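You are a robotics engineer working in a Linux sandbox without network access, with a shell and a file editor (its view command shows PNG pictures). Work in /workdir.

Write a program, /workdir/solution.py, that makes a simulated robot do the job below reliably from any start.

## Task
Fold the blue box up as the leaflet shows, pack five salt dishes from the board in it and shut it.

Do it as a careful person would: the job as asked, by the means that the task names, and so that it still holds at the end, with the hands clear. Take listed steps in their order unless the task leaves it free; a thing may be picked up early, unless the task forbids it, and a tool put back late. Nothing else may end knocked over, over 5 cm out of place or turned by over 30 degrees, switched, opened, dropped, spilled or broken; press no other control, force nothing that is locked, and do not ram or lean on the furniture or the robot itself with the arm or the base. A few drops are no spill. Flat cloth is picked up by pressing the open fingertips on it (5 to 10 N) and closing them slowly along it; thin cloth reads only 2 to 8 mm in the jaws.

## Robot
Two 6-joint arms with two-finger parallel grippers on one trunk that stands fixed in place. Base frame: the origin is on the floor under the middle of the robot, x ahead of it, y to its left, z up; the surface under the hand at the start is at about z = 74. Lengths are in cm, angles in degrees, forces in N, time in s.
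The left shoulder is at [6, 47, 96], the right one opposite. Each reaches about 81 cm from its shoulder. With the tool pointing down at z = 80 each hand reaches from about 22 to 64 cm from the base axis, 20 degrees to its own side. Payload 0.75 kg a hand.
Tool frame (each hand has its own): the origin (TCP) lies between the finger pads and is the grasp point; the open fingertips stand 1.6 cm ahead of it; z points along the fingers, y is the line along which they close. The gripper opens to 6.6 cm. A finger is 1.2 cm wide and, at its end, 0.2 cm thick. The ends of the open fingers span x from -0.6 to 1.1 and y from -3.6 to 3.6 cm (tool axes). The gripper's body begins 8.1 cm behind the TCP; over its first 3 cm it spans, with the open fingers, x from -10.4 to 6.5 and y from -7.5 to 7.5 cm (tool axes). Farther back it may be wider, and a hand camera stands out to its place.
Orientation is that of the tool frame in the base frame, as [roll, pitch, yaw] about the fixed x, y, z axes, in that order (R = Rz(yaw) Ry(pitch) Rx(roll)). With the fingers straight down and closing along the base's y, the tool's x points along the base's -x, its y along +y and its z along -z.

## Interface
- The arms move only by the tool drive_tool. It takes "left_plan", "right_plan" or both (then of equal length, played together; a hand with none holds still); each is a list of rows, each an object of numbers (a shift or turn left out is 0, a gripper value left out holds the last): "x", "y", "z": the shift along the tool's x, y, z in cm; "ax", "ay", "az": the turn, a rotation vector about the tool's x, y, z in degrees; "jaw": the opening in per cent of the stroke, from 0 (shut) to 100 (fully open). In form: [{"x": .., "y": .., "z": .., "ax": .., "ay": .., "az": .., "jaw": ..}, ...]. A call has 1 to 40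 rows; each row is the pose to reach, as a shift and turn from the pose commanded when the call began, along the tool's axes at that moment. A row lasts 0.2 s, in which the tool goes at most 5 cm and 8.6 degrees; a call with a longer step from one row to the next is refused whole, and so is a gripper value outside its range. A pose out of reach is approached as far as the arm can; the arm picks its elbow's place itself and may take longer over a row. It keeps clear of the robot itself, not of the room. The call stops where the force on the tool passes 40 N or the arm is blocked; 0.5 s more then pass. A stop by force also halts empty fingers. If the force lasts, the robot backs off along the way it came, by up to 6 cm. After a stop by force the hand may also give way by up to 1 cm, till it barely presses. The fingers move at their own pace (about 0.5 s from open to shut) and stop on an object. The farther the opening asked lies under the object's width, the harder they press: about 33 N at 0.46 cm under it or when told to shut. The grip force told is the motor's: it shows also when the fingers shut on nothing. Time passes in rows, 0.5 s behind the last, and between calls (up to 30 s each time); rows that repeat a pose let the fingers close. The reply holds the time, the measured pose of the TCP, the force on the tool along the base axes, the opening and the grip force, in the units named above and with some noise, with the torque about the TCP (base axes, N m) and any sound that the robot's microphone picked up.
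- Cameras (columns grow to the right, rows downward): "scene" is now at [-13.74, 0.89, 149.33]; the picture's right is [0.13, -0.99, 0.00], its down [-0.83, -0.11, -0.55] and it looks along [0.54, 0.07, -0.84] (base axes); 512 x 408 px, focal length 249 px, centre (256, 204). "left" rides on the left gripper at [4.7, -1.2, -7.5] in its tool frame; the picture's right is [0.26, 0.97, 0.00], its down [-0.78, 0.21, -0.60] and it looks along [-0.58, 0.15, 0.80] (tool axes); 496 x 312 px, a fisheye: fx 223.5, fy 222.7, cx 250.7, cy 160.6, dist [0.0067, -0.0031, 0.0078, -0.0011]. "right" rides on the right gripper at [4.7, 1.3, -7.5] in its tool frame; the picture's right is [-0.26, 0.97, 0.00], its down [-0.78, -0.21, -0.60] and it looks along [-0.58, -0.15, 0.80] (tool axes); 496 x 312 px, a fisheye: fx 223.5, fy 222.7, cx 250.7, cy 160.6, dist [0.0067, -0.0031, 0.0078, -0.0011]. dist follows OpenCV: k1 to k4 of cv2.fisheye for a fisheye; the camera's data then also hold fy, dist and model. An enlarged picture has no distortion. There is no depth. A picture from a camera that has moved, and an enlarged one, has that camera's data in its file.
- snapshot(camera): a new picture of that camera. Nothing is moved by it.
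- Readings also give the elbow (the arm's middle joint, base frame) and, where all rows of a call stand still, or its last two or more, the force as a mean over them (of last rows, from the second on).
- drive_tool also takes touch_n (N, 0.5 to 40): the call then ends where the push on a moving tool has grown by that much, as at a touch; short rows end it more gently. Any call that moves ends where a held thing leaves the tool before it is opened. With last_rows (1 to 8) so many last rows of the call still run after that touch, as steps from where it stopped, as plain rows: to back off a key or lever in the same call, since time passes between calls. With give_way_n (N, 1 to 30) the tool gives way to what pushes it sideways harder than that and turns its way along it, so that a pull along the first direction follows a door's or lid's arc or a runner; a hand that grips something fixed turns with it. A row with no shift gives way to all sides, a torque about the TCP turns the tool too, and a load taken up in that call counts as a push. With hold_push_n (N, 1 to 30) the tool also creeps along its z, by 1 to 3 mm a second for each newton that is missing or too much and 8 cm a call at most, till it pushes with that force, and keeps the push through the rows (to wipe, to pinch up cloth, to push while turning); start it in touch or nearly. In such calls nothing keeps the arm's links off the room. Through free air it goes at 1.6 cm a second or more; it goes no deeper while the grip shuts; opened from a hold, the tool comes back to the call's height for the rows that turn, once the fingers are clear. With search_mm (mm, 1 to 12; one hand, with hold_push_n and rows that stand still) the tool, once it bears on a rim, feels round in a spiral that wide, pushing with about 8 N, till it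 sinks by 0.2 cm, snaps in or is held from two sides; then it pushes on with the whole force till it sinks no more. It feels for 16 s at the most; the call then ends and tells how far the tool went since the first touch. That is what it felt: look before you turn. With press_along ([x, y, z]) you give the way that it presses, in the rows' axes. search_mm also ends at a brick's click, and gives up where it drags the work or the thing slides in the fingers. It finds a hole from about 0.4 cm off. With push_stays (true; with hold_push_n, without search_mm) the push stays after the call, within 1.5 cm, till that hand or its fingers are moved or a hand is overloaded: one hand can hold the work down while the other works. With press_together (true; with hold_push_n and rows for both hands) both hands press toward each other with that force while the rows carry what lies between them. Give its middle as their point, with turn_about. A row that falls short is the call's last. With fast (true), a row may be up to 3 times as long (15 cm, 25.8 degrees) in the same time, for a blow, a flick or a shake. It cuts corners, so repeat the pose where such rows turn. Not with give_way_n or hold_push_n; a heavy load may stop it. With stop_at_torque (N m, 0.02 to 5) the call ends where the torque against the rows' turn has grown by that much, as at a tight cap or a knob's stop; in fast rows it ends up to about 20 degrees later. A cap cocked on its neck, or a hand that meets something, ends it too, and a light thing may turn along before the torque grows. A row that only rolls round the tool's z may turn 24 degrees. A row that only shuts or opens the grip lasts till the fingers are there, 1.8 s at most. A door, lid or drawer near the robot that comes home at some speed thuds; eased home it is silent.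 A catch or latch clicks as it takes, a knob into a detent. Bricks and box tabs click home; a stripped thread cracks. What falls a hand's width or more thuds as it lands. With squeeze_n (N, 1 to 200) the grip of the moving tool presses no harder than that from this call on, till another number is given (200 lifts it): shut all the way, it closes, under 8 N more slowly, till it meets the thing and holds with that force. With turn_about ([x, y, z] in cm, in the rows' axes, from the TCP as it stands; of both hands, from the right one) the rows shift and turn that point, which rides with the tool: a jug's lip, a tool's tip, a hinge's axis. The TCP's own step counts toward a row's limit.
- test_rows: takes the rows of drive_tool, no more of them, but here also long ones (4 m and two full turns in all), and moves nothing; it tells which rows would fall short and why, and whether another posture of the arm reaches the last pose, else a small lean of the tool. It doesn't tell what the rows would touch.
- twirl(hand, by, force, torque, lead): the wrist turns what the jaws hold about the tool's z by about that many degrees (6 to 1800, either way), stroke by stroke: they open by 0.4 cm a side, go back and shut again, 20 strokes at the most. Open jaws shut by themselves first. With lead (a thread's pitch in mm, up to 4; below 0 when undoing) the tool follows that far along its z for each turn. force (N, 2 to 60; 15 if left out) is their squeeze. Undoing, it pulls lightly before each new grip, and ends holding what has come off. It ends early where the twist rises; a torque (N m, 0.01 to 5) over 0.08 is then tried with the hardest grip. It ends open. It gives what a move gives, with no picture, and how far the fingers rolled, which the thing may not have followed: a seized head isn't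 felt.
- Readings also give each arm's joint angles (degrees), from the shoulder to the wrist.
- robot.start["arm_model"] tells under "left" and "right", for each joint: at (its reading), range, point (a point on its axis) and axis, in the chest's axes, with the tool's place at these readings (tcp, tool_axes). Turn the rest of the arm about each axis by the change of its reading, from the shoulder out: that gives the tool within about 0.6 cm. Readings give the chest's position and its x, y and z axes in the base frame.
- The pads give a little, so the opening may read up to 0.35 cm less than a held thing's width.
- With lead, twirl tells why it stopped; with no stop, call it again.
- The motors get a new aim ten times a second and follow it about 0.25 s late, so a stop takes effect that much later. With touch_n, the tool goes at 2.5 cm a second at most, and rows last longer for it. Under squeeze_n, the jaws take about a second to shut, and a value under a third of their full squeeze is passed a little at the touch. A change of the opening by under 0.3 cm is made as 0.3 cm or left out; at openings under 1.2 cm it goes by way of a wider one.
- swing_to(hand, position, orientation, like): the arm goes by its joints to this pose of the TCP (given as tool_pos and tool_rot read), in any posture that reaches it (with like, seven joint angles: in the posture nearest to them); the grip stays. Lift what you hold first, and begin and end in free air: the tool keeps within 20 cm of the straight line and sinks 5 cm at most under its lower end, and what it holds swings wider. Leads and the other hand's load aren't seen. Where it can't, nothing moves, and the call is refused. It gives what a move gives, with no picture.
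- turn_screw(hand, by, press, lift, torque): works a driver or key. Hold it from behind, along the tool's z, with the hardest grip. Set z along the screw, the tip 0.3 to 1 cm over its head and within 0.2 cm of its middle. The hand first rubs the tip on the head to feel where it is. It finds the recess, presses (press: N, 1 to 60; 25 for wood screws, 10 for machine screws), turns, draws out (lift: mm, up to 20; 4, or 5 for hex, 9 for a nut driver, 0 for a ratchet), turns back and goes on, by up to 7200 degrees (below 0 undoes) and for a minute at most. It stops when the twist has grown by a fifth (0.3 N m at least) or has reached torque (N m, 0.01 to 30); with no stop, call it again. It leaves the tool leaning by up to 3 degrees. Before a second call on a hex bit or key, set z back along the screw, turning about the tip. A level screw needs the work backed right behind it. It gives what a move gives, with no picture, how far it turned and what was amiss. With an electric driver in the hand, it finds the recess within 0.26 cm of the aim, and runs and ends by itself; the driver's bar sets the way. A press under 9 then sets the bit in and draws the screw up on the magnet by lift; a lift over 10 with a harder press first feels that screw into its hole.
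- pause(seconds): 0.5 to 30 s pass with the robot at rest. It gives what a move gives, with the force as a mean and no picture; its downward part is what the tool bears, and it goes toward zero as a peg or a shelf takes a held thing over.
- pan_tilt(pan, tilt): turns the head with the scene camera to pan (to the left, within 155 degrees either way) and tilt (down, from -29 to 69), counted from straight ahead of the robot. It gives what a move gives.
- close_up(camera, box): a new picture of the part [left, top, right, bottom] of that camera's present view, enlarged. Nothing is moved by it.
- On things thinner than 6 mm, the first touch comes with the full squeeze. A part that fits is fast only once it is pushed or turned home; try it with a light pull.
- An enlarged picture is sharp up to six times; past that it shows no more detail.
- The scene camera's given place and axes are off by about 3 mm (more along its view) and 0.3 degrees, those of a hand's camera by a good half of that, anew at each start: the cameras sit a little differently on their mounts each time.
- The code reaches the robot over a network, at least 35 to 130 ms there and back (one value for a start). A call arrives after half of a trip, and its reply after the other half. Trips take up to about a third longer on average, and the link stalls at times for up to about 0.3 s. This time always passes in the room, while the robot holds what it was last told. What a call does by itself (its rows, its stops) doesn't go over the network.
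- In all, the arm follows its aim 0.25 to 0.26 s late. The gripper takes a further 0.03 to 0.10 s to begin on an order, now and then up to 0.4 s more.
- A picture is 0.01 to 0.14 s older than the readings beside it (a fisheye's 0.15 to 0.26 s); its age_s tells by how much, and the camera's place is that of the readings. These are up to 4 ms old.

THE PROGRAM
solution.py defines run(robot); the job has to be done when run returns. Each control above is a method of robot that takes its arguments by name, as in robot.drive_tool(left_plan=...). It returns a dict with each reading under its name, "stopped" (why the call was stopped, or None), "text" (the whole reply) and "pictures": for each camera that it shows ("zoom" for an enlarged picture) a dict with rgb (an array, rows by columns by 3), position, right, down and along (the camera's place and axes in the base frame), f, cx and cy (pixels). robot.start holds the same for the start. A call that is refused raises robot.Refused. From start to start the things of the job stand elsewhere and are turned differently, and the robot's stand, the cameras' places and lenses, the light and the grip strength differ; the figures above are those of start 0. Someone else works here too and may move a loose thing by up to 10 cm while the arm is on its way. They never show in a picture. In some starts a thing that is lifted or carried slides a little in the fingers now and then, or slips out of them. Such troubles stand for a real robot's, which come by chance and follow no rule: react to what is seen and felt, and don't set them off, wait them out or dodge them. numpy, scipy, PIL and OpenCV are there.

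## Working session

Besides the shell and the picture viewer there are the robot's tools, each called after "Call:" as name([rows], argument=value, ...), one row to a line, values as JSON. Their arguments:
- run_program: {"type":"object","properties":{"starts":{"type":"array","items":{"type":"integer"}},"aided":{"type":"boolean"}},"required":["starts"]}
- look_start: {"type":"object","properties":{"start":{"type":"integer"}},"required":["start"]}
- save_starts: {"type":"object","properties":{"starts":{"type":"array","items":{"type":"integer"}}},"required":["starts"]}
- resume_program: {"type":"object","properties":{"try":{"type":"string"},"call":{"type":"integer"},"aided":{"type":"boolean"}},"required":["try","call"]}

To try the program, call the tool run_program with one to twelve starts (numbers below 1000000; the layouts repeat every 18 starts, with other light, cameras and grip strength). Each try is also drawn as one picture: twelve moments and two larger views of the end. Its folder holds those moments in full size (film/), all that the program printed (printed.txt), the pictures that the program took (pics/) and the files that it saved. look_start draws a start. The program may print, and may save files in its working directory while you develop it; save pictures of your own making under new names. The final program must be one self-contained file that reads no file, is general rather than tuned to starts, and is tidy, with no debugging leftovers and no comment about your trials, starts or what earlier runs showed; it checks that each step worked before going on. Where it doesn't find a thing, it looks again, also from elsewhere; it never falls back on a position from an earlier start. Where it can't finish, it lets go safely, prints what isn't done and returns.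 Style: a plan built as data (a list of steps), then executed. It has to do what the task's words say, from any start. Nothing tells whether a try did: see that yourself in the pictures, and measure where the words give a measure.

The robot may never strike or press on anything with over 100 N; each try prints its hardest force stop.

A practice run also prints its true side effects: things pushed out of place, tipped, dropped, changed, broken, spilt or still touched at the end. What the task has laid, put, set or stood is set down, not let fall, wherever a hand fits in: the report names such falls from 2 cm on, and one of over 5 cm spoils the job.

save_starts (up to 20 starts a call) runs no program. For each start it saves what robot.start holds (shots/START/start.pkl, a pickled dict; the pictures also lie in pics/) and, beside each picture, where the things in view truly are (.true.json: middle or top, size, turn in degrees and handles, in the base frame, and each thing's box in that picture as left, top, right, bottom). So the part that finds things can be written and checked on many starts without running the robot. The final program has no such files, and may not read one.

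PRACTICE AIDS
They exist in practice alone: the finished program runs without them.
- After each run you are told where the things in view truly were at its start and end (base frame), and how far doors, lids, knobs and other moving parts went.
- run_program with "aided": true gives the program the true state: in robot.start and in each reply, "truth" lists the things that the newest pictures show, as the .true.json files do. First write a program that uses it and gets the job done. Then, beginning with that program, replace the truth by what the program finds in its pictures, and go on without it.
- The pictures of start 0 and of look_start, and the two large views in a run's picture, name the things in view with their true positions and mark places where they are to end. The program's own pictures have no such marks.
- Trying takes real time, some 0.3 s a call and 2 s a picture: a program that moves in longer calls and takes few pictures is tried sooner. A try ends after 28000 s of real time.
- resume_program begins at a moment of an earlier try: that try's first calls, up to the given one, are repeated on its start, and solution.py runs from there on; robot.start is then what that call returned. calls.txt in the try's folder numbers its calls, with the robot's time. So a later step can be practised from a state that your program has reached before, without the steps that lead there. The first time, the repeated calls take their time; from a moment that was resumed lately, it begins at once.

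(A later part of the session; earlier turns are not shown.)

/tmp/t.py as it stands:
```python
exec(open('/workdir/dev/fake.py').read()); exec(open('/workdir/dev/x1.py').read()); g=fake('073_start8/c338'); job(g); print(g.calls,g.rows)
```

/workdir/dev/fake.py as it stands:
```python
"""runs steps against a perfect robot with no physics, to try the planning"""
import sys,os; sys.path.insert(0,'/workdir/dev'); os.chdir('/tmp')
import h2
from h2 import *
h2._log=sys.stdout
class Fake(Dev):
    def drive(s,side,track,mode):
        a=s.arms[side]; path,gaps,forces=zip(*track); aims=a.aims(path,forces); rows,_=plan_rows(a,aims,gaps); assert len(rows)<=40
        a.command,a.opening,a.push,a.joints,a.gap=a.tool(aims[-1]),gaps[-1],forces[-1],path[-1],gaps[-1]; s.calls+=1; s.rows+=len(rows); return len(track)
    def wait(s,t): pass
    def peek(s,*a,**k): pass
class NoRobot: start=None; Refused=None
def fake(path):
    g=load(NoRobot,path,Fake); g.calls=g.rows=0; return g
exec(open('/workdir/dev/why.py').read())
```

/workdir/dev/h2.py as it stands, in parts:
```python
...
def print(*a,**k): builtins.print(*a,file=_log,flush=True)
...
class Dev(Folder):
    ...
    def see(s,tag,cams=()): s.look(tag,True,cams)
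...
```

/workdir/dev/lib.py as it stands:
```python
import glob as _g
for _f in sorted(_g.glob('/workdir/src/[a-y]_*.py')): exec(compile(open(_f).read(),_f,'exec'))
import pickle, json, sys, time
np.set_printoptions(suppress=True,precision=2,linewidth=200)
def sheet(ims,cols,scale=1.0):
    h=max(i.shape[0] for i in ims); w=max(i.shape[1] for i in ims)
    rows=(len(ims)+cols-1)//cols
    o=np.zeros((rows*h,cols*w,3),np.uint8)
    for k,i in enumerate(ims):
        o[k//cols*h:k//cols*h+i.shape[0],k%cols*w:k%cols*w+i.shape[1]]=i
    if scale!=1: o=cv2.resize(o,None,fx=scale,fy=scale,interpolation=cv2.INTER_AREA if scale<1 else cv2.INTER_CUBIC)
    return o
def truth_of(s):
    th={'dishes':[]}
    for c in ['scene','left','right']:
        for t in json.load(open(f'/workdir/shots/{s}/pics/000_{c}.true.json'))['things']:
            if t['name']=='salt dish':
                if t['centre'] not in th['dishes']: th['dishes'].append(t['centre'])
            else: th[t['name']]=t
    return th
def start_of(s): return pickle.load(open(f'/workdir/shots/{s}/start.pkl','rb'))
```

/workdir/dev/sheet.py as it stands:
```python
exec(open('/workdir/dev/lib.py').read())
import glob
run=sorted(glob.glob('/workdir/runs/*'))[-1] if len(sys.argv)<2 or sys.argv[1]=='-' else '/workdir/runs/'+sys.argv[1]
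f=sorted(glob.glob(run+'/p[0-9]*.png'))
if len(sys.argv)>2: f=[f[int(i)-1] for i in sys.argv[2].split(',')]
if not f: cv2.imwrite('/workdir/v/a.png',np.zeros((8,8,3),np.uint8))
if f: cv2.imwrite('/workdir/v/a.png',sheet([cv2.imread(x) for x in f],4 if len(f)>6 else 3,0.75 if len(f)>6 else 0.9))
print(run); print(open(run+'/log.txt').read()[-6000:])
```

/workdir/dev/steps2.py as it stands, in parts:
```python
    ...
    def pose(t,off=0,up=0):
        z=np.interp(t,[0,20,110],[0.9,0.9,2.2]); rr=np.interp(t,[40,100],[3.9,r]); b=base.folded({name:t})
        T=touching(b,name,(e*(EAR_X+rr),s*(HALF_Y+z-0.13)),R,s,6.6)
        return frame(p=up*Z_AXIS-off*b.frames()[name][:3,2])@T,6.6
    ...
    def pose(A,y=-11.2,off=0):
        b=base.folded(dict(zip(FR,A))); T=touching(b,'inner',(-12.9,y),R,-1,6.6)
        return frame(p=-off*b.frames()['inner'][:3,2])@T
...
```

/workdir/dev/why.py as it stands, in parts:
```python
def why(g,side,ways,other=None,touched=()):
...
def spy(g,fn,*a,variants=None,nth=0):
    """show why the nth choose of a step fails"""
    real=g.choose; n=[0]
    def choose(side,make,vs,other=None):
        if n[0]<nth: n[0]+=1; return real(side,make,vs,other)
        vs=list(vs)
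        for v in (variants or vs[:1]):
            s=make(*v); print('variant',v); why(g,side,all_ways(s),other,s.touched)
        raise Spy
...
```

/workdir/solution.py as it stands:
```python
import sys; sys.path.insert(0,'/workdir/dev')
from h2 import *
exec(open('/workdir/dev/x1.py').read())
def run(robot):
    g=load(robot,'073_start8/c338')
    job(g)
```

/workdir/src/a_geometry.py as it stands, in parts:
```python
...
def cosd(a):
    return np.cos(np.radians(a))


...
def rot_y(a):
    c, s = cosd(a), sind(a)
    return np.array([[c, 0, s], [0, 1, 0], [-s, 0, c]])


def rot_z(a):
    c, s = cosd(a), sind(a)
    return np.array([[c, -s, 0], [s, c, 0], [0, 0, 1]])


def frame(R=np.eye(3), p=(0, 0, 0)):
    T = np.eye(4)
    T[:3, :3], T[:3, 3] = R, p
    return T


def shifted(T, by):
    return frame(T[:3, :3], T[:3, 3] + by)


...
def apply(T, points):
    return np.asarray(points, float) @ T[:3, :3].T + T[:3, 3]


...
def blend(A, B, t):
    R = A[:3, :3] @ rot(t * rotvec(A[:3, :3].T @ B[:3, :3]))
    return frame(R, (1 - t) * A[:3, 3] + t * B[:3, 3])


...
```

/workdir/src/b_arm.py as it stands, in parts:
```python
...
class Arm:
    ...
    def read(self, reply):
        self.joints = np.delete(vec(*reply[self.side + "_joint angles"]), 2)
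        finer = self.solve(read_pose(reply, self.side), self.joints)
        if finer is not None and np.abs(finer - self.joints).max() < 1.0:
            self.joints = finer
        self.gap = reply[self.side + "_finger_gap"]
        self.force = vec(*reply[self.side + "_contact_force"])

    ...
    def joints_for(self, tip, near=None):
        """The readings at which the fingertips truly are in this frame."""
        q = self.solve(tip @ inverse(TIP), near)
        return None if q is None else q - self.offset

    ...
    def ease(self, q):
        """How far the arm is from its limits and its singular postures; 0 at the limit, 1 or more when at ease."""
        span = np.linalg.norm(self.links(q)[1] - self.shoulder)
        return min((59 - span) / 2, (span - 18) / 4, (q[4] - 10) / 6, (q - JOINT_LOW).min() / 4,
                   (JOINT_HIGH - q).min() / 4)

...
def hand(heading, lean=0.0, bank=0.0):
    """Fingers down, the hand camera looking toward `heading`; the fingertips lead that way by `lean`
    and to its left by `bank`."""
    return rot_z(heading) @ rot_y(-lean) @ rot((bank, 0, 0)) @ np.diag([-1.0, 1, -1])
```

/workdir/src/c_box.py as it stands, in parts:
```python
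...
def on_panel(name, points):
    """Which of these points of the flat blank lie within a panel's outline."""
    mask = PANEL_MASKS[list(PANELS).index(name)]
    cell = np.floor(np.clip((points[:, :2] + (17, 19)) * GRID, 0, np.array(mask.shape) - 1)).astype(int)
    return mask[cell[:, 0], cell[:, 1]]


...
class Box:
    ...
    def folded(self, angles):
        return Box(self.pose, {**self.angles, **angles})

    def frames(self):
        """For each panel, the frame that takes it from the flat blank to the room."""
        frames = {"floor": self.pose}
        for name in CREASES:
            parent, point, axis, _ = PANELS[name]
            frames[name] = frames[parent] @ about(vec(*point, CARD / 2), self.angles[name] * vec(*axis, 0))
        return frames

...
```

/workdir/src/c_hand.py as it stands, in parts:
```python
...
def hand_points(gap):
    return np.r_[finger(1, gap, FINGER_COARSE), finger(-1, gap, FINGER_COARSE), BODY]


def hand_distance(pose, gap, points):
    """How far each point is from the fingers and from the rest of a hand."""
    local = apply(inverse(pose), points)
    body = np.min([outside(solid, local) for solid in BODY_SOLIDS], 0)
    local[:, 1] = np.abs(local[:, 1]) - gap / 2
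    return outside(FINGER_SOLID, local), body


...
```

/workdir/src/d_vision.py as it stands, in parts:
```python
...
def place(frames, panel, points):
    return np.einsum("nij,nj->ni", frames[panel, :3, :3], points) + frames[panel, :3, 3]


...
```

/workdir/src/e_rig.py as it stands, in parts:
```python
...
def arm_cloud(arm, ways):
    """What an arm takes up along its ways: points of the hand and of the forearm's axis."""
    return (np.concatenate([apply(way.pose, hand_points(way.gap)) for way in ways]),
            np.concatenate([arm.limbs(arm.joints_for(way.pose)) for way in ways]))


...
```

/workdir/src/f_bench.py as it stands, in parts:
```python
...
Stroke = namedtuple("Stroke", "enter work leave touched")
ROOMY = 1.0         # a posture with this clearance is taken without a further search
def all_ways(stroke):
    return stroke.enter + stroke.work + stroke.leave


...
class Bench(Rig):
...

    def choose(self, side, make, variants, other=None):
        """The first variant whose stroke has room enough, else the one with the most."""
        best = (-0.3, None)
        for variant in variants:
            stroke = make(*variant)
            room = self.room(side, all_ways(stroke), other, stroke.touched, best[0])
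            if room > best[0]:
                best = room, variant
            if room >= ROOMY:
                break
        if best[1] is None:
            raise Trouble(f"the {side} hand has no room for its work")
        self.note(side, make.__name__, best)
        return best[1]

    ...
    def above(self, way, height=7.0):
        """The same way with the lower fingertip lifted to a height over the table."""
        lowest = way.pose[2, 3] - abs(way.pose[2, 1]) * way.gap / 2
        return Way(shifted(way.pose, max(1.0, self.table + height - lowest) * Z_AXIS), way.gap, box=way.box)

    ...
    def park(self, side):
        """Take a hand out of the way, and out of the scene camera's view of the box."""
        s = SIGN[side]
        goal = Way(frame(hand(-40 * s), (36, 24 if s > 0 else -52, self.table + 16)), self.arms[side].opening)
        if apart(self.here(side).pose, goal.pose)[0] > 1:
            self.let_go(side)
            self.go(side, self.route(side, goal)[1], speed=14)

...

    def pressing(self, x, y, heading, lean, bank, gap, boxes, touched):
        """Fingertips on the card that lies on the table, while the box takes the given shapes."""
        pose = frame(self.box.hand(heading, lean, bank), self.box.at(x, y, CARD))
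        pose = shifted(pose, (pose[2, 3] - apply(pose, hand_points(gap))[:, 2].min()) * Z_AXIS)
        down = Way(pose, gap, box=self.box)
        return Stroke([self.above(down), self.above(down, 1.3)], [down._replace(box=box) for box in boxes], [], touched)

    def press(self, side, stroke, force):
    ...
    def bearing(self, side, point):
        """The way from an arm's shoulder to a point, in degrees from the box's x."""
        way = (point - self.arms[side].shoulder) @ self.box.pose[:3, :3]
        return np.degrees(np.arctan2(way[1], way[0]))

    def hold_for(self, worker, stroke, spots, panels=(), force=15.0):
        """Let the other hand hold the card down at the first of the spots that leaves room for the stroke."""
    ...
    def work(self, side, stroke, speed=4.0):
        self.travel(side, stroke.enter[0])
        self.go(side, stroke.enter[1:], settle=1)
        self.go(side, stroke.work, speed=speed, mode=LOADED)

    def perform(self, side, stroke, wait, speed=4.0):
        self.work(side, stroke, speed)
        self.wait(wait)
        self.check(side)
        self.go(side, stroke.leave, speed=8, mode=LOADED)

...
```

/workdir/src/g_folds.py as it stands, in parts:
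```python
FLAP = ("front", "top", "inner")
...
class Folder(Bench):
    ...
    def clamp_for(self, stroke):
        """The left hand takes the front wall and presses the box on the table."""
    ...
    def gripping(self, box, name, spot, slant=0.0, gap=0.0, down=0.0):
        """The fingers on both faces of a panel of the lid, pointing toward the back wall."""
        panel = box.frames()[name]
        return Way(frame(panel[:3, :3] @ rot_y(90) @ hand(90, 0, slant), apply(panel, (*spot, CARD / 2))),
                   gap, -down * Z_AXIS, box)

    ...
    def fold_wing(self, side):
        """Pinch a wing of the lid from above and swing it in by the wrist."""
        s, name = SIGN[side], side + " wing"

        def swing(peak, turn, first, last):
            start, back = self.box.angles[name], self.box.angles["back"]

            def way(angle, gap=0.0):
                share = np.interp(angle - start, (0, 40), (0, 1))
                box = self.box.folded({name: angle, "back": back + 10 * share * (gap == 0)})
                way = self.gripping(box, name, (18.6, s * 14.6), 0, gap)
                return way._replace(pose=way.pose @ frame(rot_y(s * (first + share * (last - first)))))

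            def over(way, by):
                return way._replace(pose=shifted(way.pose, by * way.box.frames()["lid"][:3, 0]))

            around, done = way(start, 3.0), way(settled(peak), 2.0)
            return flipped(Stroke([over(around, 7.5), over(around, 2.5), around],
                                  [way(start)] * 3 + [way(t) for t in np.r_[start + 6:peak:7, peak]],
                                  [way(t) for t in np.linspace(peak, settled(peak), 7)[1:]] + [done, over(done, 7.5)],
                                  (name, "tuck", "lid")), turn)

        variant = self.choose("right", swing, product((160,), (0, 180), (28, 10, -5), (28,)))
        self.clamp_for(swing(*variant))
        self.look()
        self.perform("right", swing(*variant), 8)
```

Call:
resume_program(try="073_start8", call=338, aided=true)

```text
start 8: the program ran to its end; ended at 723 s after 17 calls; force stops 0; side effects: gift box front is still touched; gift box inner is still touched; picture: runs/074_start8/film.png
truly, at the start (base frame, cm): blue box middle [35.4, -13.8, 74.1], turned -86.0 degrees; salt dish middle [46.4, 22.6, 76.4], turned -100.0 degrees; blue box inside top [35.6, -13.8, 74.3], turned -86.0 degrees; salt dish middle [33.2, 17.3, 76.4], turned -100.0 degrees; salt dish middle [38.5, 24.0, 76.4], turned -100.0 degrees; salt dish middle [41.1, 15.8, 76.4], turned -100.0 degrees; salt dish middle [30.6, 25.5, 76.4], turned -100.0 degrees; board middle [37.8, 20.3, 74.6], turned -100.0 degrees; blue box left side middle [34.2, 1.3, 74.1], turned to 0.0 degrees (shut 90.0, open 0.0); blue box left back ear middle [42.3, 1.9, 74.1], turned to 0.0 degrees (shut 90.0, open 0.0); blue box left front ear middle [26.0, 0.6, 74.1], turned to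 0.0 degrees (shut 90.0, open 0.0); blue box back wall middle [43.5, -13.1, 74.1], turned to -0.0 degrees (shut 90.0, open 0.0); blue box front wall middle [27.3, -14.4, 74.1], turned to -0.0 degrees (shut 90.0, open 0.0); blue box wall top middle [25.0, -14.6, 74.1], turned to -0.0 degrees (shut 90.0, open 0.0); blue box inner wall middle [22.8, -14.8, 74.1], turned to 0.0 degrees (shut 90.0, open 0.0); blue box left lid wing middle [50.3, 1.6, 74.1], turned to 0.0 degrees (shut 90.0, open 0.0)
truly, at the end (base frame, cm): blue box middle [34.7, -15.7, 74.1], turned -90.0 degrees; salt dish middle [46.4, 22.6, 76.4], turned -100.0 degrees; blue box inside top [34.8, -15.7, 74.3], turned -90.0 degrees; salt dish middle [33.2, 17.3, 76.4], turned -100.0 degrees; salt dish middle [38.5, 24.0, 76.4], turned -100.0 degrees; salt dish middle [41.1, 15.8, 76.4], turned -100.0 degrees; salt dish middle [30.6, 25.5, 76.4], turned -100.0 degrees; blue box inner wall middle [29.1, -15.7, 76.2], turned to 99.0 degrees (shut 90.0, open 0.0); blue box front wall middle [28.5, -15.7, 76.1], turned to 89.6 degrees (shut 90.0, open 0.0); blue box wall top middle [28.8, -15.7, 78.1], turned to 81.6 degrees (shut 90.0, open 0.0); blue box left side middle [34.7, -2.5, 76.1], turned to 90.4 degrees (shut 90.0, open 0.0); blue box right lid wing middle [43.2, -28.4, 82.9], turned to 88.5 degrees (shut 90.0, open 0.0); blue box lid flap middle [45.7, -15.7, 89.5], turned to -1.4 degrees (shut 90.0, open 0.0); blue box left back ear middle [40.7, -4.8, 76.1], turned to 86.1 degrees (shut 90.0, open 0.0); blue box back wall middle [42.3, -15.7, 75.5], turned to 42.5 degrees (shut 90.0, open 0.0); blue box lid middle [44.6, -15.7, 82.4], turned to 38.6 degrees (shut 90.0, open 0.0)
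truly, parts that move: blue box left side turns from 90 (shut) to 0 (open) degrees: 0 at the start, 0 to 90.4 on the way, 90.4 at the end; blue box left back ear turns from 90 (shut) to 0 (open) degrees: 0 at the start, 0 to 86.1 on the way, 86.1 at the end; blue box left front ear turns from 90 (shut) to 0 (open) degrees: 0 at the start, 0 to 0 on the way, 0 at the end; blue box back wall turns from 90 (shut) to 0 (open) degrees: -0 at the start, -0 to 46.2 on the way, 42.5 at the end; blue box front wall turns from 90 (shut) to 0 (open) degrees: -0 at the start, -0 to 90.4 on the way, 89.6 at the end; blue box wall top turns from 90 (shut) to 0 (open) degrees: -0 at the start, -0 to 81.6 on the way, 81.6 at the end; blue box inner wall turns from 90 (shut) to 0 (open) degrees: 0 at the start, 0 to 99.1 on the way, 99 at the end; blue box left lid wing turns from 90 (shut) to 0 (open) degrees: 0 at the start, 0 to 1.1 on the way, 1.1 at the end
```

```bash
cd /workdir; python3 dev/sheet.py
```

```text
/workdir/runs/074_start8
   right swing 0.5 [160, 0, 28, 28]
[339] look [34.9, -15.8] 1 tilt 0 | front=90 top=82 inner=99 back=39 lid=40 ls=90 lbe=86 rfe=90
[345] [133.] [34.8, -15.7] 0 tilt 1 | lid=41 rs=90 rbe=90 rw=132 tip [  7.38 -11.28  11.73] F [-12. -10.  -1.] gap 0.21
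[347] [160.] [34.6, -15.8] 0 tilt 1 | back=46 lid=35 tuck=-12 rw=149 tip [  8.41 -11.12  11.77] F [-13. -13.  -1.] gap 0.38
[349] held [34.6, -15.7] 0 tilt 1 |  tip [  8.47 -11.07  11.76] F [-7. -7.  2.] gap 0.40
[352] swung [34.7, -15.7] 0 tilt 0 | back=42 lid=39 rw=89
[355] later [34.7, -15.7] 0 tilt 0 | 
```

View /workdir/v/a.png

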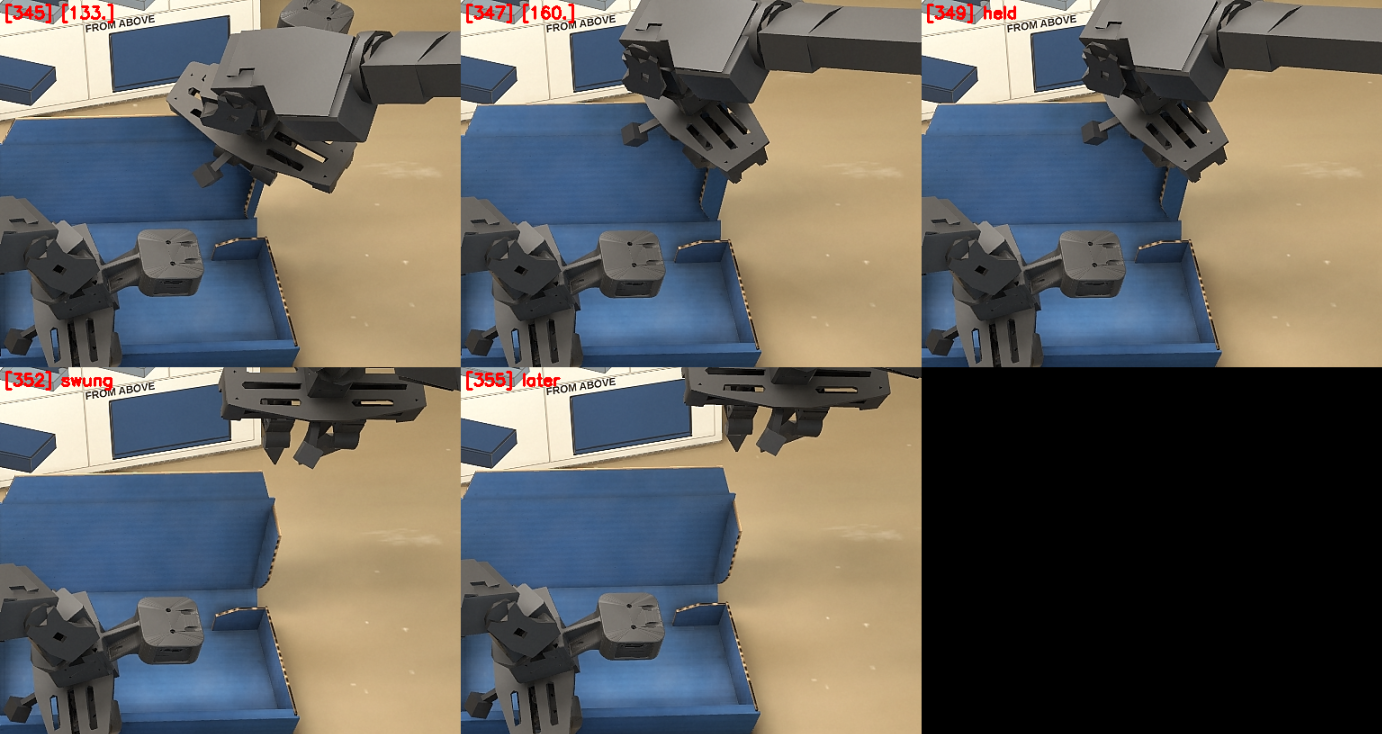

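```bash
cd /workdir; python3 - <<'EOF'
s=open('src/g_folds.py').read()
s=s.replace("def swing(peak, turn, first, last):","def swing(peak_tilt, turn):\n            peak, tilt = peak_tilt")
s=s.replace("frame(rot_y(s * (first + share * (last - first))))","frame(rot_y(s * tilt))")
s=s.replace("product((160,), (0, 180), (28, 10, -5), (28,))","product(((162, 30), (125, 10), (110, 0), (95, -8)), (0, 180))")
s=s.replace("(18.6, s * 14.6)","(18.6, s * 14.75)")
s+='''
    def carry(self, goal):
        """Take the box by its front wall and slide it to a new place."""
        poses = [blend(self.box.pose, goal, t) for t in np.linspace(0, 1, 5)]

        def slide(y, lean):
            def way(pose, gap=0.0):
                return Way(pose @ frame(hand(90, lean), (-HALF_X + 0.3, y, 1.4)), gap, box=Box(pose, self.box.angles))

            around, done = way(poses[0], 3.0), way(goal, 3.0)
            return Stroke([self.above(around, 8), self.above(around, 5), around],
                          [way(poses[0])] * 3 + [way(pose) for pose in poses], [done, self.above(done, 8)],
                          FLAP + ("right front ear",))

        self.park("left")
        stroke = slide(*self.choose("right", slide, product((-3, -7, 2), (5, 15, -5))))
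        self.perform("right", stroke, 0.5)
        self.box = stroke.work[-1].box
'''
open('src/g_folds.py','w').write(s)
EOF
cat > dev/x1.py <<'EOF'
def job(g):
    g.focus=(7,7,9); g.mag=5; g.watch=('left wing',)
    g.carry(frame(np.eye(3),(35,-20,74)))
    g.fold_wing('left'); g.box=g.box.folded({'left wing':60}); g.see('swung',('right',))
    g.fold_wing('left'); g.see('swung',('right',))
EOF
sed -i 's#073_start8/c338#074_start8/c355#' solution.py /tmp/t.py; python3 /tmp/t.py
```

```text
   right slide 1.5 [-3, 5]Traceback (most recent call last):
  File "/tmp/t.py", line 1, in <module>
    exec(open('/workdir/dev/fake.py').read()); exec(open('/workdir/dev/x1.py').read()); g=fake('074_start8/c355'); job(g); print(g.calls,g.rows)
                                                                                                                   ~~~^^^
  File "<string>", line 4, in job
  File "/workdir/src/g_folds.py", line 357, in fold_wing
    variant = self.choose("right", swing, product(((162, 30), (125, 10), (110, 0), (95, -8)), (0, 180)))
  File "/workdir/src/f_bench.py", line 47, in choose
    raise Trouble(f"the {side} hand has no room for its work")
h2.Trouble: the right hand has no room for its work
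```

```bash
cd /workdir; python3 - <<'EOF'
exec(open('/workdir/dev/fake.py').read()); g=fake('074_start8/c355')
g.carry(frame(np.eye(3),(35,-20,74)))
spy(g,g.fold_wing,'left',variants=[((95,-8),0),((95,-8),180)])
EOF
```

```text
   right slide 1.5 [-3, 5]
variant ((95, -8), 0)
0 no IK
1 [ 41.  56.  33.  14.  93. -45.] {'ease': -0.4}
2 [ 41.  55.  40.  14.  88. -45.] {'ease': 0.2}
3 [ 41.  55.  40.  14.  88. -45.] {'ease': 0.2}
4 [ 41.  55.  40.  14.  88. -45.] {'ease': 0.2}
5 [ 41.  55.  40.  14.  88. -45.] {'ease': 0.2}
6 [ 42.  52.  43.  13.  86. -51.] {'ease': 0.6}
26 [ 41.  57.  35.  15.  97. -97.] {'ease': -0.3}
27 no IK
variant ((95, -8), 180)
0 no IK
1 [ 41.  54.  36.  14.  92. 135.] {'ease': -0.1}
2 [ 41.  53.  42.  14.  87. 134.] {'ease': 0.4}
3 [ 41.  53.  42.  14.  87. 134.] {'ease': 0.4}
4 [ 41.  53.  42.  14.  87. 134.] {'ease': 0.4}
5 [ 41.  53.  42.  14.  87. 134.] {'ease': 0.4}
6 [ 42.  51.  45.  13.  85. 128.] {'ease': 0.8}
26 [41. 58. 34. 15. 97. 83.] {'ease': -0.3}
27 no IK
```

```bash
cd /workdir; cat > /tmp/u.py <<'EOF'
exec(open('/workdir/dev/fake.py').read()); g=fake('074_start8/c355')
R,L=g.arms['right'],g.arms['left']
def e(arm,pose):
    q=arm.joints_for(pose); return -9 if q is None else arm.ease(q)
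for x in (31,35):
  for y in (-18,-21,-24):
    for yaw in (-10,0,10,20,30):
        b=Box(frame(rot_z(yaw),(x,y,74)),g.box.angles)
        def w(angle,tilt,up,turn):
            bx=b.folded({'left wing':angle}); p=g.gripping(bx,'left wing',(18.6+up,14.75)).pose@frame(rot_y(tilt))@frame(rot_z(turn)); return e(R,p)
        first={t:max(min(w(0,t,7.5,tu),w(0,t,0,tu),w(110,t,0,tu)) for tu in (0,180)) for t in (0,10)}
        second=max(min(w(55,30,3,tu),w(55,30,0,tu),w(162,30,0,tu),w(90,30,5,tu)) for tu in (0,180))
        cl=max(e(L,frame(b.hand(-90,lean),b.at(-5.84,yy,z))) for yy in (7,) for lean in (25,35,45) for z in (8,))
        print(x,y,yaw,'first %.1f %.1f second %.1f clamp %.1f'%(first[0],first[10],second,cl))
EOF
python3 /tmp/u.py
```

```text
31 -18 -10 first -9.0 -9.0 second -0.0 clamp 4.2
31 -18 0 first -9.0 -9.0 second 0.5 clamp 3.2
31 -18 10 first -9.0 -9.0 second 1.2 clamp 2.9
31 -18 20 first -9.0 -9.0 second 2.1 clamp 2.7
31 -18 30 first -0.7 -9.0 second 3.2 clamp 3.3
31 -21 -10 first -0.2 -9.0 second 1.2 clamp 3.5
31 -21 0 first -0.3 -9.0 second 1.8 clamp 3.2
31 -21 10 first -0.2 -9.0 second 2.5 clamp 3.2
31 -21 20 first 0.0 -9.0 second 3.4 clamp 2.7
31 -21 30 first 0.4 -0.3 second 4.5 clamp 2.1
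31 -24 -10 first 0.8 -0.6 second 2.4 clamp 2.8
31 -24 0 first 0.7 -0.5 second 3.0 clamp 2.2
31 -24 10 first 0.8 -0.2 second 3.8 clamp 1.7
31 -24 20 first 1.1 0.2 second 4.8 clamp 1.5
31 -24 30 first 1.6 0.9 second 5.9 clamp 1.8
35 -18 -10 first -9.0 -9.0 second -9.0 clamp 4.1
35 -18 0 first -9.0 -9.0 second -0.5 clamp 3.8
35 -18 10 first -9.0 -9.0 second 0.3 clamp 3.0
35 -18 20 first -9.0 -9.0 second 1.3 clamp 2.9
35 -18 30 first -9.0 -9.0 second 2.4 clamp 2.8
35 -21 -10 first -9.0 -9.0 second 0.0 clamp 3.2
35 -21 0 first -9.0 -9.0 second 0.7 clamp 2.5
35 -21 10 first -9.0 -9.0 second 1.5 clamp 2.5
35 -21 20 first -9.0 -9.0 second 2.6 clamp 2.1
35 -21 30 first -0.7 -9.0 second 3.8 clamp 2.0
35 -24 -10 first -0.7 -9.0 second 1.2 clamp 1.9
35 -24 0 first -0.7 -9.0 second 1.9 clamp 2.5
35 -24 10 first -0.5 -9.0 second 2.8 clamp 1.8
35 -24 20 first -0.1 -9.0 second 3.8 clamp 1.8
35 -24 30 first 0.5 -0.2 second 5.1 clamp 1.4
```

```bash
cd /workdir; sed -i 's/frame(np.eye(3),(35,-20,74))/frame(rot_z(22),(32,-23.5,74))/' dev/x1.py; python3 /tmp/t.py
```

```text
   right slide 1.3 [-3, 5]
   right swing 1.1 [[110, 0], 180]Traceback (most recent call last):
  File "/tmp/t.py", line 1, in <module>
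    exec(open('/workdir/dev/fake.py').read()); exec(open('/workdir/dev/x1.py').read()); g=fake('074_start8/c355'); job(g); print(g.calls,g.rows)
                                                                                                                   ~~~^^^
  File "<string>", line 4, in job
  File "/workdir/src/g_folds.py", line 358, in fold_wing
    self.clamp_for(swing(*variant))
    ~~~~~~~~~~~~~~^^^^^^^^^^^^^^^^^
  File "/workdir/src/g_folds.py", line 294, in clamp_for
    self.press("left", clamp(*self.choose("left", clamp, product((3, 5, 7), (15, 25, 35, 45), (0, 180)), other)), 12.0)
                              ~~~~~~~~~~~^^^^^^^^^^^^^^^^^^^^^^^^^^^^^^^^^^^^^^^^^^^^^^^^^^^^^^^^^^^^^^^^^^^^^^
  File "/workdir/src/f_bench.py", line 47, in choose
    raise Trouble(f"the {side} hand has no room for its work")
h2.Trouble: the left hand has no room for its work
```

```bash
cd /workdir; python3 - <<'EOF'
exec(open('/workdir/dev/fake.py').read()); g=fake('074_start8/c355')
g.carry(frame(rot_z(22),(32,-23.5,74)))
spy(g,g.fold_wing,'left',variants=[(7,35,0),(7,45,0),(3,45,0),(7,45,180)],nth=1)
EOF
```

```text
   right slide 1.3 [-3, 5]
   right swing 1.1 [[110, 0], 180]
variant (7, 35, 0)
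0 [77. 54. 53. -9. 38. 11.] {'other': 0.4}
1 [77. 57. 54. -9. 35. 12.] {'plate': -0.6}
2 [ 77.  61.  53. -10.  31.  13.] {'plate': -2.9}
3 [ 77.  61.  53. -10.  31.  13.] {'plate': -2.9}
4 [ 77.  61.  53. -10.  31.  13.] {'plate': -2.9}
5 [ 77.  61.  53. -10.  31.  13.] {'plate': -2.9}
6 [ 77.  61.  53. -10.  31.  13.] {'plate': -2.9}
7 [ 77.  61.  53. -10.  31.  13.] {'plate': -2.9}
variant (7, 45, 0)
0 [ 77.  50.  67. -20.  20.  22.] {'plate': -0.2, 'other': 0.9}
1 [ 77.  53.  67. -23.  17.  26.] {'plate': -1.4}
2 [ 77.  57.  66. -28.  14.  31.] {'ease': 0.9, 'plate': -4.2}
3 [ 77.  57.  66. -28.  14.  31.] {'ease': 0.9, 'plate': -4.2}
4 [ 77.  57.  66. -28.  14.  31.] {'ease': 0.9, 'plate': -4.2}
5 [ 77.  57.  66. -28.  14.  31.] {'ease': 0.9, 'plate': -4.2}
6 [ 77.  57.  66. -28.  14.  31.] {'ease': 0.9, 'plate': -4.2}
7 [ 77.  57.  66. -28.  14.  31.] {'ease': 0.9, 'plate': -4.2}
variant (3, 45, 0)
0 [ 76.  59.  48. -13.  29.  15.] {'plate': 0.7, 'other': 0.9}
1 [ 76.  62.  48. -14.  26.  16.] {'plate': -0.5}
2 [ 76.  67.  46. -16.  23.  18.] {'ease': 0.5, 'plate': -3.1, 'body': -0.5}
3 [ 76.  67.  46. -16.  23.  18.] {'ease': 0.5, 'plate': -3.1, 'body': -0.5}
4 [ 76.  67.  46. -16.  23.  18.] {'ease': 0.5, 'plate': -3.1, 'body': -0.5}
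5 [ 76.  67.  46. -16.  23.  18.] {'ease': 0.5, 'plate': -3.1, 'body': -0.5}
6 [ 76.  67.  46. -16.  23.  18.] {'ease': 0.5, 'plate': -3.1, 'body': -0.5}
7 [ 76.  67.  46. -16.  23.  18.] {'ease': 0.5, 'plate': -3.1, 'body': -0.5}
variant (7, 45, 180)
0 [  77.   49.   68.  -21.   19. -157.] {'plate': -2.3}
1 [  77.   53.   68.  -24.   16. -153.] {'plate': -3.0}
2 [  77.   57.   67.  -30.   13. -147.] {'ease': 0.7, 'plate': -4.6, 'table': 0.9, 'fing': 0.7}
3 [  77.   57.   67.  -30.   13. -147.] {'ease': 0.7, 'plate': -4.6, 'table': 0.9, 'fing': 0.7}
4 [  77.   57.   67.  -30.   13. -147.] {'ease': 0.7, 'plate': -4.6, 'table': 0.9, 'fing': 0.7}
5 [  77.   57.   67.  -30.   13. -147.] {'ease': 0.7, 'plate': -4.6, 'table': 0.9, 'fing': 0.7}
6 [  77.   57.   67.  -30.   13. -147.] {'ease': 0.7, 'plate': -4.6, 'table': 0.9, 'fing': 0.7}
7 [  77.   57.   67.  -30.   13. -147.] {'ease': 0.7, 'plate': -4.6, 'table': 0.9, 'fing': 0.7}
```

```bash
cd /workdir; cat > /tmp/u.py <<'EOF'
exec(open('/workdir/dev/fake.py').read())
import time
for P in [(35,-24,20),(33,-23,25),(35,-26,10),(31,-24,0),(36,-22,32),(33,-25,5)]:
  for kind in ('clamp','floor'):
    g=fake('074_start8/c355'); g.park('left'); g.box=Box(frame(rot_z(P[2]),(P[0],P[1],74)),g.box.angles); print(P,kind); t=time.time()
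    if kind=='floor': g.clamp_for=lambda st: g.hold_for('right',st,[(x,y) for y in (0,3,6,8.5) for x in (-2,1)])
    try:
        g.fold_wing('left'); g.box=g.box.folded({'left wing':60}); g.fold_wing('left')
    except Trouble as e: print('   ',e)
    print('    %.0fs'%(time.time()-t))
EOF
python3 /tmp/u.py
```

```text
(35, -24, 20) clamp
   right swing 0.2 [[95, -8], 0]
    the left hand has no room for its work
    0s
(35, -24, 20) floor
   right swing 0.2 [[95, -8], 0]
    the left hand has no room for its work
    0s
(33, -23, 25) clamp
   right swing 1.0 [[95, -8], 0]
    the left hand has no room for its work
    0s
(33, -23, 25) floor
   right swing 1.0 [[95, -8], 0]
    the left hand has no room for its work
    0s
(35, -26, 10) clamp
   right swing 0.8 [[95, -8], 0]
   left clamp 0.3 [7, 45, 180]
   right swing 1.5 [[125, 10], 180]
   left clamp 0.6 [5, 45, 180]
    1s
(35, -26, 10) floor
   right swing 0.8 [[95, -8], 0]
    the left hand has no room for its work
    0s
(31, -24, 0) clamp
   right swing 1.1 [[110, 0], 180]
    the left hand has no room for its work
    0s
(31, -24, 0) floor
   right swing 1.1 [[110, 0], 180]
   left holder -0.2 [6.6, [-2, 6], 0, 36]
   right swing 1.5 [[125, 10], 0]
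    the left hand has no room for its work
    1s
(36, -22, 32) clamp
    the right hand has no room for its work
    0s
(36, -22, 32) floor
    the right hand has no room for its work
    0s
(33, -25, 5) clamp
   right swing 1.3 [[95, -8], 0]
   left clamp -0.0 [7, 45, 180]
   right swing 1.5 [[125, 10], 0]
    the left hand has no room for its work
    1s
(33, -25, 5) floor
   right swing 1.3 [[95, -8], 0]
    the left hand has no room for its work
    0s
```

```bash
cd /workdir; python3 - <<'EOF'
s=open('src/g_folds.py').read()
s=s.replace('''            def over(way, by):
                return way._replace(pose=shifted(way.pose, by * way.box.frames()["lid"][:3, 0]))
''','''            def over(way, up, before=0.0):
                return way._replace(pose=shifted(way.pose, way.box.frames()["lid"][:3, :3] @ (up, 0, before)))
''')
s=s.replace("[over(around, 7.5), over(around, 2.5), around]","[over(around, 2.5, 5 * cosd(min(start, 90)) + 2), over(around, 2.5), around]")
s=s.replace("[done, over(done, 7.5)]","[done, over(done, 2.5), over(done, 3, 4)]")
s=s.replace("product((3, 5, 7), (15, 25, 35, 45), (0, 180))","product((3, 5, 7, 0, 9), (15, 25, 35, 45), (0, 180))")
open('src/g_folds.py','w').write(s)
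EOF
cat > /tmp/u.py <<'EOF'
exec(open('/workdir/dev/fake.py').read())
g0=fake('074_start8/c355')
for x in (35,37):
 for y in (-20,-22,-24,-26):
  for yaw in (-10,0,10,20):
    g=fake('074_start8/c355'); g.box=Box(frame(rot_z(yaw),(x,y,74)),g.box.angles); out=[]
    g.note=lambda side,n,b: out.append('%.1f %s'%(b[0],b[1])); g.press=lambda *a:None; g.perform=lambda *a:None; g.holding['left']=None
    for a in (0,50):
        g.box=g.box.folded({'left wing':a})
        try: g.fold_wing('left')
        except Trouble as e: out.append('NONE')
    print(x,y,yaw,' | '.join(out))
EOF
python3 /tmp/u.py
```

```text
35 -20 -10 NONE | NONE
35 -20 0 NONE | -0.3 ((162, 30), 180) | NONE
35 -20 10 NONE | 0.2 ((162, 30), 180) | NONE
35 -20 20 NONE | 0.9 ((125, 10), 180) | NONE
35 -22 -10 0.3 ((95, -8), 0) | -0.0 (9, 45, 180) | 0.3 ((95, -8), 0) | 0.4 (5, 45, 180)
35 -22 0 0.1 ((95, -8), 0) | -0.0 (9, 45, 180) | 0.6 ((125, 10), 0) | NONE
35 -22 10 0.3 ((95, -8), 0) | -0.0 (7, 45, 180) | 1.2 ((125, 10), 180) | 0.3 (3, 45, 180)
35 -22 20 0.7 ((95, -8), 0) | NONE | 1.5 ((125, 10), 180) | NONE
35 -24 -10 1.2 ((95, -8), 0) | -0.0 (9, 45, 180) | 1.2 ((125, 10), 0) | NONE
35 -24 0 1.1 ((95, -8), 0) | -0.0 (9, 45, 180) | 1.5 ((125, 10), 0) | NONE
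35 -24 10 1.3 ((95, -8), 0) | -0.0 (9, 45, 180) | 1.5 ((125, 10), 180) | 0.3 (3, 45, 180)
35 -24 20 1.1 ((110, 0), 0) | NONE | 1.5 ((125, 10), 180) | NONE
35 -26 -10 1.1 ((110, 0), 180) | -0.0 (7, 45, 0) | 1.5 ((125, 10), 0) | NONE
35 -26 0 1.0 ((110, 0), 0) | NONE | 1.5 ((125, 10), 0) | NONE
35 -26 10 1.5 ((110, 0), 0) | NONE | 1.5 ((125, 10), 180) | 0.3 (5, 45, 180)
35 -26 20 1.2 ((125, 10), 180) | NONE | 1.5 ((125, 10), 180) | NONE
37 -20 -10 NONE | NONE
37 -20 0 NONE | NONE
37 -20 10 NONE | 0.2 ((162, 30), 180) | NONE
37 -20 20 NONE | 0.2 ((162, 30), 180) | NONE
37 -22 -10 NONE | NONE
37 -22 0 NONE | 0.0 ((162, 30), 180) | NONE
37 -22 10 NONE | 0.2 ((125, 10), 180) | 0.3 (3, 45, 180)
37 -22 20 NONE | 1.2 ((125, 10), 180) | 0.1 (5, 45, 0)
37 -24 -10 -0.0 ((95, -8), 0) | -0.0 (9, 45, 180) | 0.1 ((162, 30), 180) | NONE
37 -24 0 -0.1 ((95, -8), 0) | -0.0 (9, 45, 180) | 0.6 ((125, 10), 0) | NONE
37 -24 10 0.2 ((95, -8), 0) | -0.0 (9, 45, 180) | 1.3 ((125, 10), 180) | 0.3 (5, 45, 180)
37 -24 20 0.7 ((95, -8), 0) | -0.3 (7, 45, 0) | 1.5 ((125, 10), 180) | 0.1 (5, 45, 0)
37 -26 -10 0.8 ((95, -8), 0) | -0.0 (9, 45, 180) | 1.0 ((125, 10), 0) | NONE
37 -26 0 0.8 ((95, -8), 0) | -0.0 (9, 45, 180) | 1.2 ((125, 10), 0) | NONE
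37 -26 10 1.1 ((95, -8), 0) | -0.0 (9, 45, 180) | 1.5 ((125, 10), 180) | 0.2 (9, 45, 180)
37 -26 20 1.4 ((110, 0), 180) | -0.0 (7, 45, 0) | 1.5 ((125, 10), 180) | -0.1 (7, 45, 0)
```

```bash
cd /workdir; python3 - <<'EOF'
s=open('src/g_folds.py').read()
s=s.replace("poses = [blend(self.box.pose, goal, t) for t in np.linspace(0, 1, 5)]\n\n        def slide(y, lean):","poses = [blend(self.box.pose, goal, t) for t in np.linspace(0, 1, 9)]\n\n        def slide(y, lean):")
s=s.replace("""        self.clamp_for(swing(*variant))
""","""        self.hold_for("right", swing(*variant), [(x, y) for y in (0, -3 * s, -6 * s) for x in (-1, 2)])
""")
open('src/g_folds.py','w').write(s)
EOF
cat > /tmp/u.py <<'EOF'
exec(open('/workdir/dev/fake.py').read())
for x in (36,38):
 for y in (-10,-15,-20):
  for yaw in (-80,-95,-110):
    g=fake('074_start8/c355'); g.box=Box(frame(rot_z(yaw),(x,y,74)),g.box.angles); out=[]
    g.note=lambda side,n,b: out.append('%.1f %s'%(b[0],b[1])); g.press=lambda *a:None; g.perform=lambda *a:None; g.holding['left']=None
    for sd in SIDES:
        g.box=g.box.folded({'left wing':0,'right wing':0})
        try: g.fold_wing(sd)
        except Trouble as e: out.append('NONE')
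    print(x,y,yaw,' | '.join(out))
EOF
python3 /tmp/u.py
```

```text
36 -10 -80 1.5 ((95, -8), 0) | 1.1 (6.6, (2, 0), -25, 30) | 1.5 ((125, 10), 180) | 1.0 (3.5, (-1, 3), -25, 24)
36 -10 -95 1.1 ((125, 10), 0) | 1.3 (6.6, (2, -3), -25, 30) | 1.5 ((125, 10), 180) | 0.7 (3.5, (-1, 3), -25, 24)
36 -10 -110 1.5 ((125, 10), 0) | 1.1 (6.6, (2, -6), -50, 30) | 1.0 ((110, 0), 180) | 0.6 (3.5, (-1, 0), -50, 30)
36 -15 -80 1.5 ((110, 0), 0) | 0.6 (3.5, (-1, -6), 0, 24) | 1.5 ((125, 10), 180) | 0.1 (6.6, (-1, 0), -25, 30)
36 -15 -95 1.5 ((125, 10), 0) | 1.0 (6.6, (-1, -6), -25, 24) | 1.5 ((125, 10), 180) | -0.2 (3.5, (-1, 3), -25, 36)
36 -15 -110 1.5 ((125, 10), 0) | 0.8 (3.5, (2, -6), -25, 30) | 1.0 ((110, 0), 180) | -0.0 (3.5, (-1, 0), -25, 30)
36 -20 -80 1.3 ((125, 10), 0) | -0.3 (3.5, (-1, -6), 0, 36) | 1.5 ((110, 0), 0) | NONE
36 -20 -95 1.5 ((125, 10), 0) | -0.3 (6.6, (-1, -6), -25, 36) | 1.1 ((125, 10), 180) | NONE
36 -20 -110 1.5 ((125, 10), 0) | -0.1 (6.6, (2, -6), 0, 36) | 1.0 ((110, 0), 180) | NONE
38 -10 -80 1.5 ((95, -8), 0) | 1.1 (6.6, (2, -3), -25, 30) | 1.5 ((125, 10), 180) | 0.8 (6.6, (2, 3), -25, 36)
38 -10 -95 1.5 ((110, 0), 0) | 1.2 (6.6, (2, -3), -25, 30) | 1.5 ((125, 10), 180) | 0.5 (6.6, (2, 3), -25, 36)
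38 -10 -110 1.5 ((125, 10), 0) | 1.1 (6.6, (-1, -3), -50, 24) | 1.4 ((125, 10), 180) | -0.2 (3.5, (-1, 3), -25, 30)
38 -15 -80 1.5 ((95, -8), 0) | 0.4 (6.6, (2, -6), 0, 36) | 1.5 ((125, 10), 180) | -0.2 (3.5, (-1, 0), -25, 36)
38 -15 -95 1.5 ((125, 10), 0) | 0.9 (6.6, (2, -6), -25, 36) | 1.5 ((125, 10), 180) | NONE
38 -15 -110 1.5 ((125, 10), 0) | 0.7 (3.5, (-1, -6), 50, 36) | 1.4 ((125, 10), 180) | NONE
38 -20 -80 1.5 ((110, 0), 0) | NONE | 1.5 ((125, 10), 0) | NONE
38 -20 -95 1.5 ((125, 10), 0) | NONE | 1.5 ((125, 10), 180) | NONE
38 -20 -110 1.5 ((125, 10), 0) | -0.3 (3.5, (-1, -6), 25, 36) | 1.4 ((125, 10), 180) | NONE
```

```bash
cd /workdir; python3 - <<'EOF'
s=open('src/f_bench.py').read()
s=s.replace('''    def choose(self, side, make, variants, other=None):
        """The first variant whose stroke has room enough, else the one with the most."""''','''    def choose(self, side, make, variants, other=None, enough=ROOMY):
        """The first variant whose stroke has room enough, else the one with the most."""''').replace('''            if room >= ROOMY:
                break
        if best[1] is None:''','''            if room >= enough:
                break
        if best[1] is None:''')
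s=s.replace('''    def pressing(self, x, y, heading, lean, bank, gap, boxes, touched):
        """Fingertips on the card that lies on the table, while the box takes the given shapes."""
        pose = frame(self.box.hand(heading, lean, bank), self.box.at(x, y, CARD))
        pose = shifted(pose, (pose[2, 3] - apply(pose, hand_points(gap))[:, 2].min()) * Z_AXIS)
        down = Way(pose, gap, box=self.box)
        return Stroke([self.above(down), self.above(down, 1.3)], [down._replace(box=box) for box in boxes], [], touched)
''','''    def pressing(self, x, y, heading, lean, bank, gap, boxes, touched, z=CARD):
        """Fingertips on the card that lies on the table, while the box takes the given shapes."""
        pose = frame(self.box.hand(heading, lean, bank), self.box.at(x, y, z))
        pose = shifted(pose, (pose[2, 3] - apply(pose, hand_points(gap))[:, 2].min()) * Z_AXIS)
        down = Way(pose, gap, box=self.box)
        return Stroke([self.above(down), self.above(down, z + 1.0)], [down._replace(box=box) for box in boxes], [], touched)
''')
open('src/f_bench.py','w').write(s)
s=open('src/g_folds.py').read()
s=s.replace('''        self.hold_for("right", swing(*variant), [(x, y) for y in (0, -3 * s, -6 * s) for x in (-1, 2)])
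''','''        self.lean_on_front(swing(*variant))
''').replace("(95, -8)), (0, 180)))","(95, -8)), (0, 180)), enough=0.3)")
s+='''
    def lean_on_front(self, stroke):
        """The left hand's shut fingers press on the top of the front wall."""
        other = arm_cloud(self.arms["right"], all_ways(stroke)[::2] + stroke.work[-1:])
        boxes = [way.box for way in stroke.work[::-4]]

        def rest(y, lean, turn):
            heading = self.bearing("left", self.box.at(-HALF_X, y, 0)) + turn
            return self.pressing(-HALF_X + 0.4 + 0.5 * cosd(heading), y, heading, lean, 0, 0.0, boxes, FLAP, WALL + 0.15)

        self.press("left", rest(*self.choose("left", rest, product((0, -4, 4), (20, 30, 40), (0, -25, 25)), other)), 12.0)
'''
open('src/g_folds.py','w').write(s)
s=open('dev/why.py').read().replace("def choose(side,make,vs,other=None):","def choose(side,make,vs,other=None,enough=1.0):").replace("real(side,make,vs,other)","real(side,make,vs,other,enough)")
open('dev/why.py','w').write(s)
EOF
python3 /tmp/u.py
```

```text
36 -10 -80 0.7 ((110, 0), 0) | 1.3 (0, 20, 0) | 1.5 ((125, 10), 180) | 1.2 (4, 20, 0)
36 -10 -95 1.1 ((125, 10), 0) | 1.5 (-4, 20, 0) | 1.5 ((125, 10), 180) | 1.5 (4, 20, 0)
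36 -10 -110 1.5 ((125, 10), 0) | 1.5 (-4, 20, -25) | 0.9 ((125, 10), 180) | 1.3 (4, 20, 0)
36 -15 -80 1.5 ((110, 0), 0) | 1.2 (0, 20, 0) | 1.5 ((125, 10), 180) | 1.0 (4, 30, 0)
36 -15 -95 1.5 ((125, 10), 0) | 1.5 (-4, 20, 0) | 1.5 ((125, 10), 180) | 1.0 (4, 30, 0)
36 -15 -110 1.5 ((125, 10), 0) | 1.5 (-4, 20, -25) | 0.9 ((125, 10), 180) | 1.5 (4, 40, 0)
36 -20 -80 1.3 ((125, 10), 0) | 1.5 (-4, 30, 0) | 1.0 ((125, 10), 0) | 1.5 (0, 40, 0)
36 -20 -95 1.5 ((125, 10), 0) | 1.5 (-4, 30, 0) | 1.1 ((125, 10), 180) | 1.3 (4, 40, 0)
36 -20 -110 1.5 ((125, 10), 0) | 1.1 (-4, 30, -25) | 0.9 ((125, 10), 180) | 0.1 (0, 40, 0)
38 -10 -80 1.5 ((95, -8), 0) | 1.5 (0, 20, 0) | 1.5 ((125, 10), 180) | 1.3 (4, 20, 0)
38 -10 -95 1.5 ((110, 0), 0) | 1.3 (0, 20, -25) | 1.5 ((125, 10), 180) | 1.5 (4, 20, 0)
38 -10 -110 1.5 ((125, 10), 0) | 1.5 (-4, 20, -25) | 1.4 ((125, 10), 180) | 1.2 (4, 30, 0)
38 -15 -80 0.8 ((110, 0), 0) | 1.5 (0, 30, 0) | 0.9 ((125, 10), 0) | 1.5 (0, 30, 0)
38 -15 -95 1.5 ((125, 10), 0) | 1.5 (-4, 20, 0) | 1.5 ((125, 10), 180) | 1.1 (4, 30, 0)
38 -15 -110 1.5 ((125, 10), 0) | 1.5 (-4, 20, -25) | 1.4 ((125, 10), 180) | 1.5 (4, 40, 0)
38 -20 -80 1.5 ((110, 0), 0) | 1.5 (0, 40, 0) | 1.5 ((125, 10), 0) | 1.5 (0, 40, 0)
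38 -20 -95 1.5 ((125, 10), 0) | 1.4 (-4, 30, 0) | 1.5 ((125, 10), 180) | 0.6 (4, 40, 0)
38 -20 -110 1.5 ((125, 10), 0) | 1.5 (-4, 40, 0) | 1.4 ((125, 10), 180) | 0.1 (0, 40, 0)
```

```bash
cd /workdir; cat > /tmp/w.py <<'EOF'
exec(open('/workdir/dev/fake.py').read()); g=fake('074_start8/c355')
P=np.array([(x,y,CARD) for x in np.arange(17,24.4,0.25) for y in np.arange(-12.7,0,0.25)]); P=P[on_panel('lid',P)|on_panel('tuck',P)]
for turn in (0,180):
  for spot in ((18.6,14.6),(18.6,15.0),(19.0,14.6),(19.0,15.0)):
    out=[]
    for tilt in (15,20,25,30,35,40):
      for a in range(100,180):
        b=g.box.folded({'right wing':a,'tuck':0}); pose=g.gripping(b,'right wing',(spot[0],-spot[1])).pose@frame(rot_y(-tilt))@frame(rot_z(turn))
        f,bd=hand_distance(pose,0.27,apply(b.frames()['lid'],P))
        if f.min()<0 or bd.min()<0: out.append('%d:%d%s'%(tilt,a,'f' if f.min()<0 else 'b')); break
    print(turn,spot,out)
EOF
python3 /tmp/w.py
```

```text
0 (18.6, 14.6) ['15:108f', '20:118f', '25:126f', '30:133f', '35:138f', '40:140b']
0 (18.6, 15.0) ['15:115f', '20:124f', '25:132f', '30:138f', '35:142f', '40:141b']
0 (19.0, 14.6) ['15:111f', '20:121f', '25:128f', '30:134f', '35:139f', '40:141b']
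0 (19.0, 15.0) ['15:119f', '20:128f', '25:134f', '30:138f', '35:143f', '40:142b']
180 (18.6, 14.6) ['15:122f', '20:129f', '25:135f', '30:140f', '35:141b', '40:140b']
180 (18.6, 15.0) ['15:128f', '20:135f', '25:139f', '30:143f', '35:142b', '40:141b']
180 (19.0, 14.6) ['15:125f', '20:131f', '25:136f', '30:141f', '35:142b', '40:141b']
180 (19.0, 15.0) ['15:131f', '20:135f', '25:141f', '30:144f', '35:144b', '40:142b']
```

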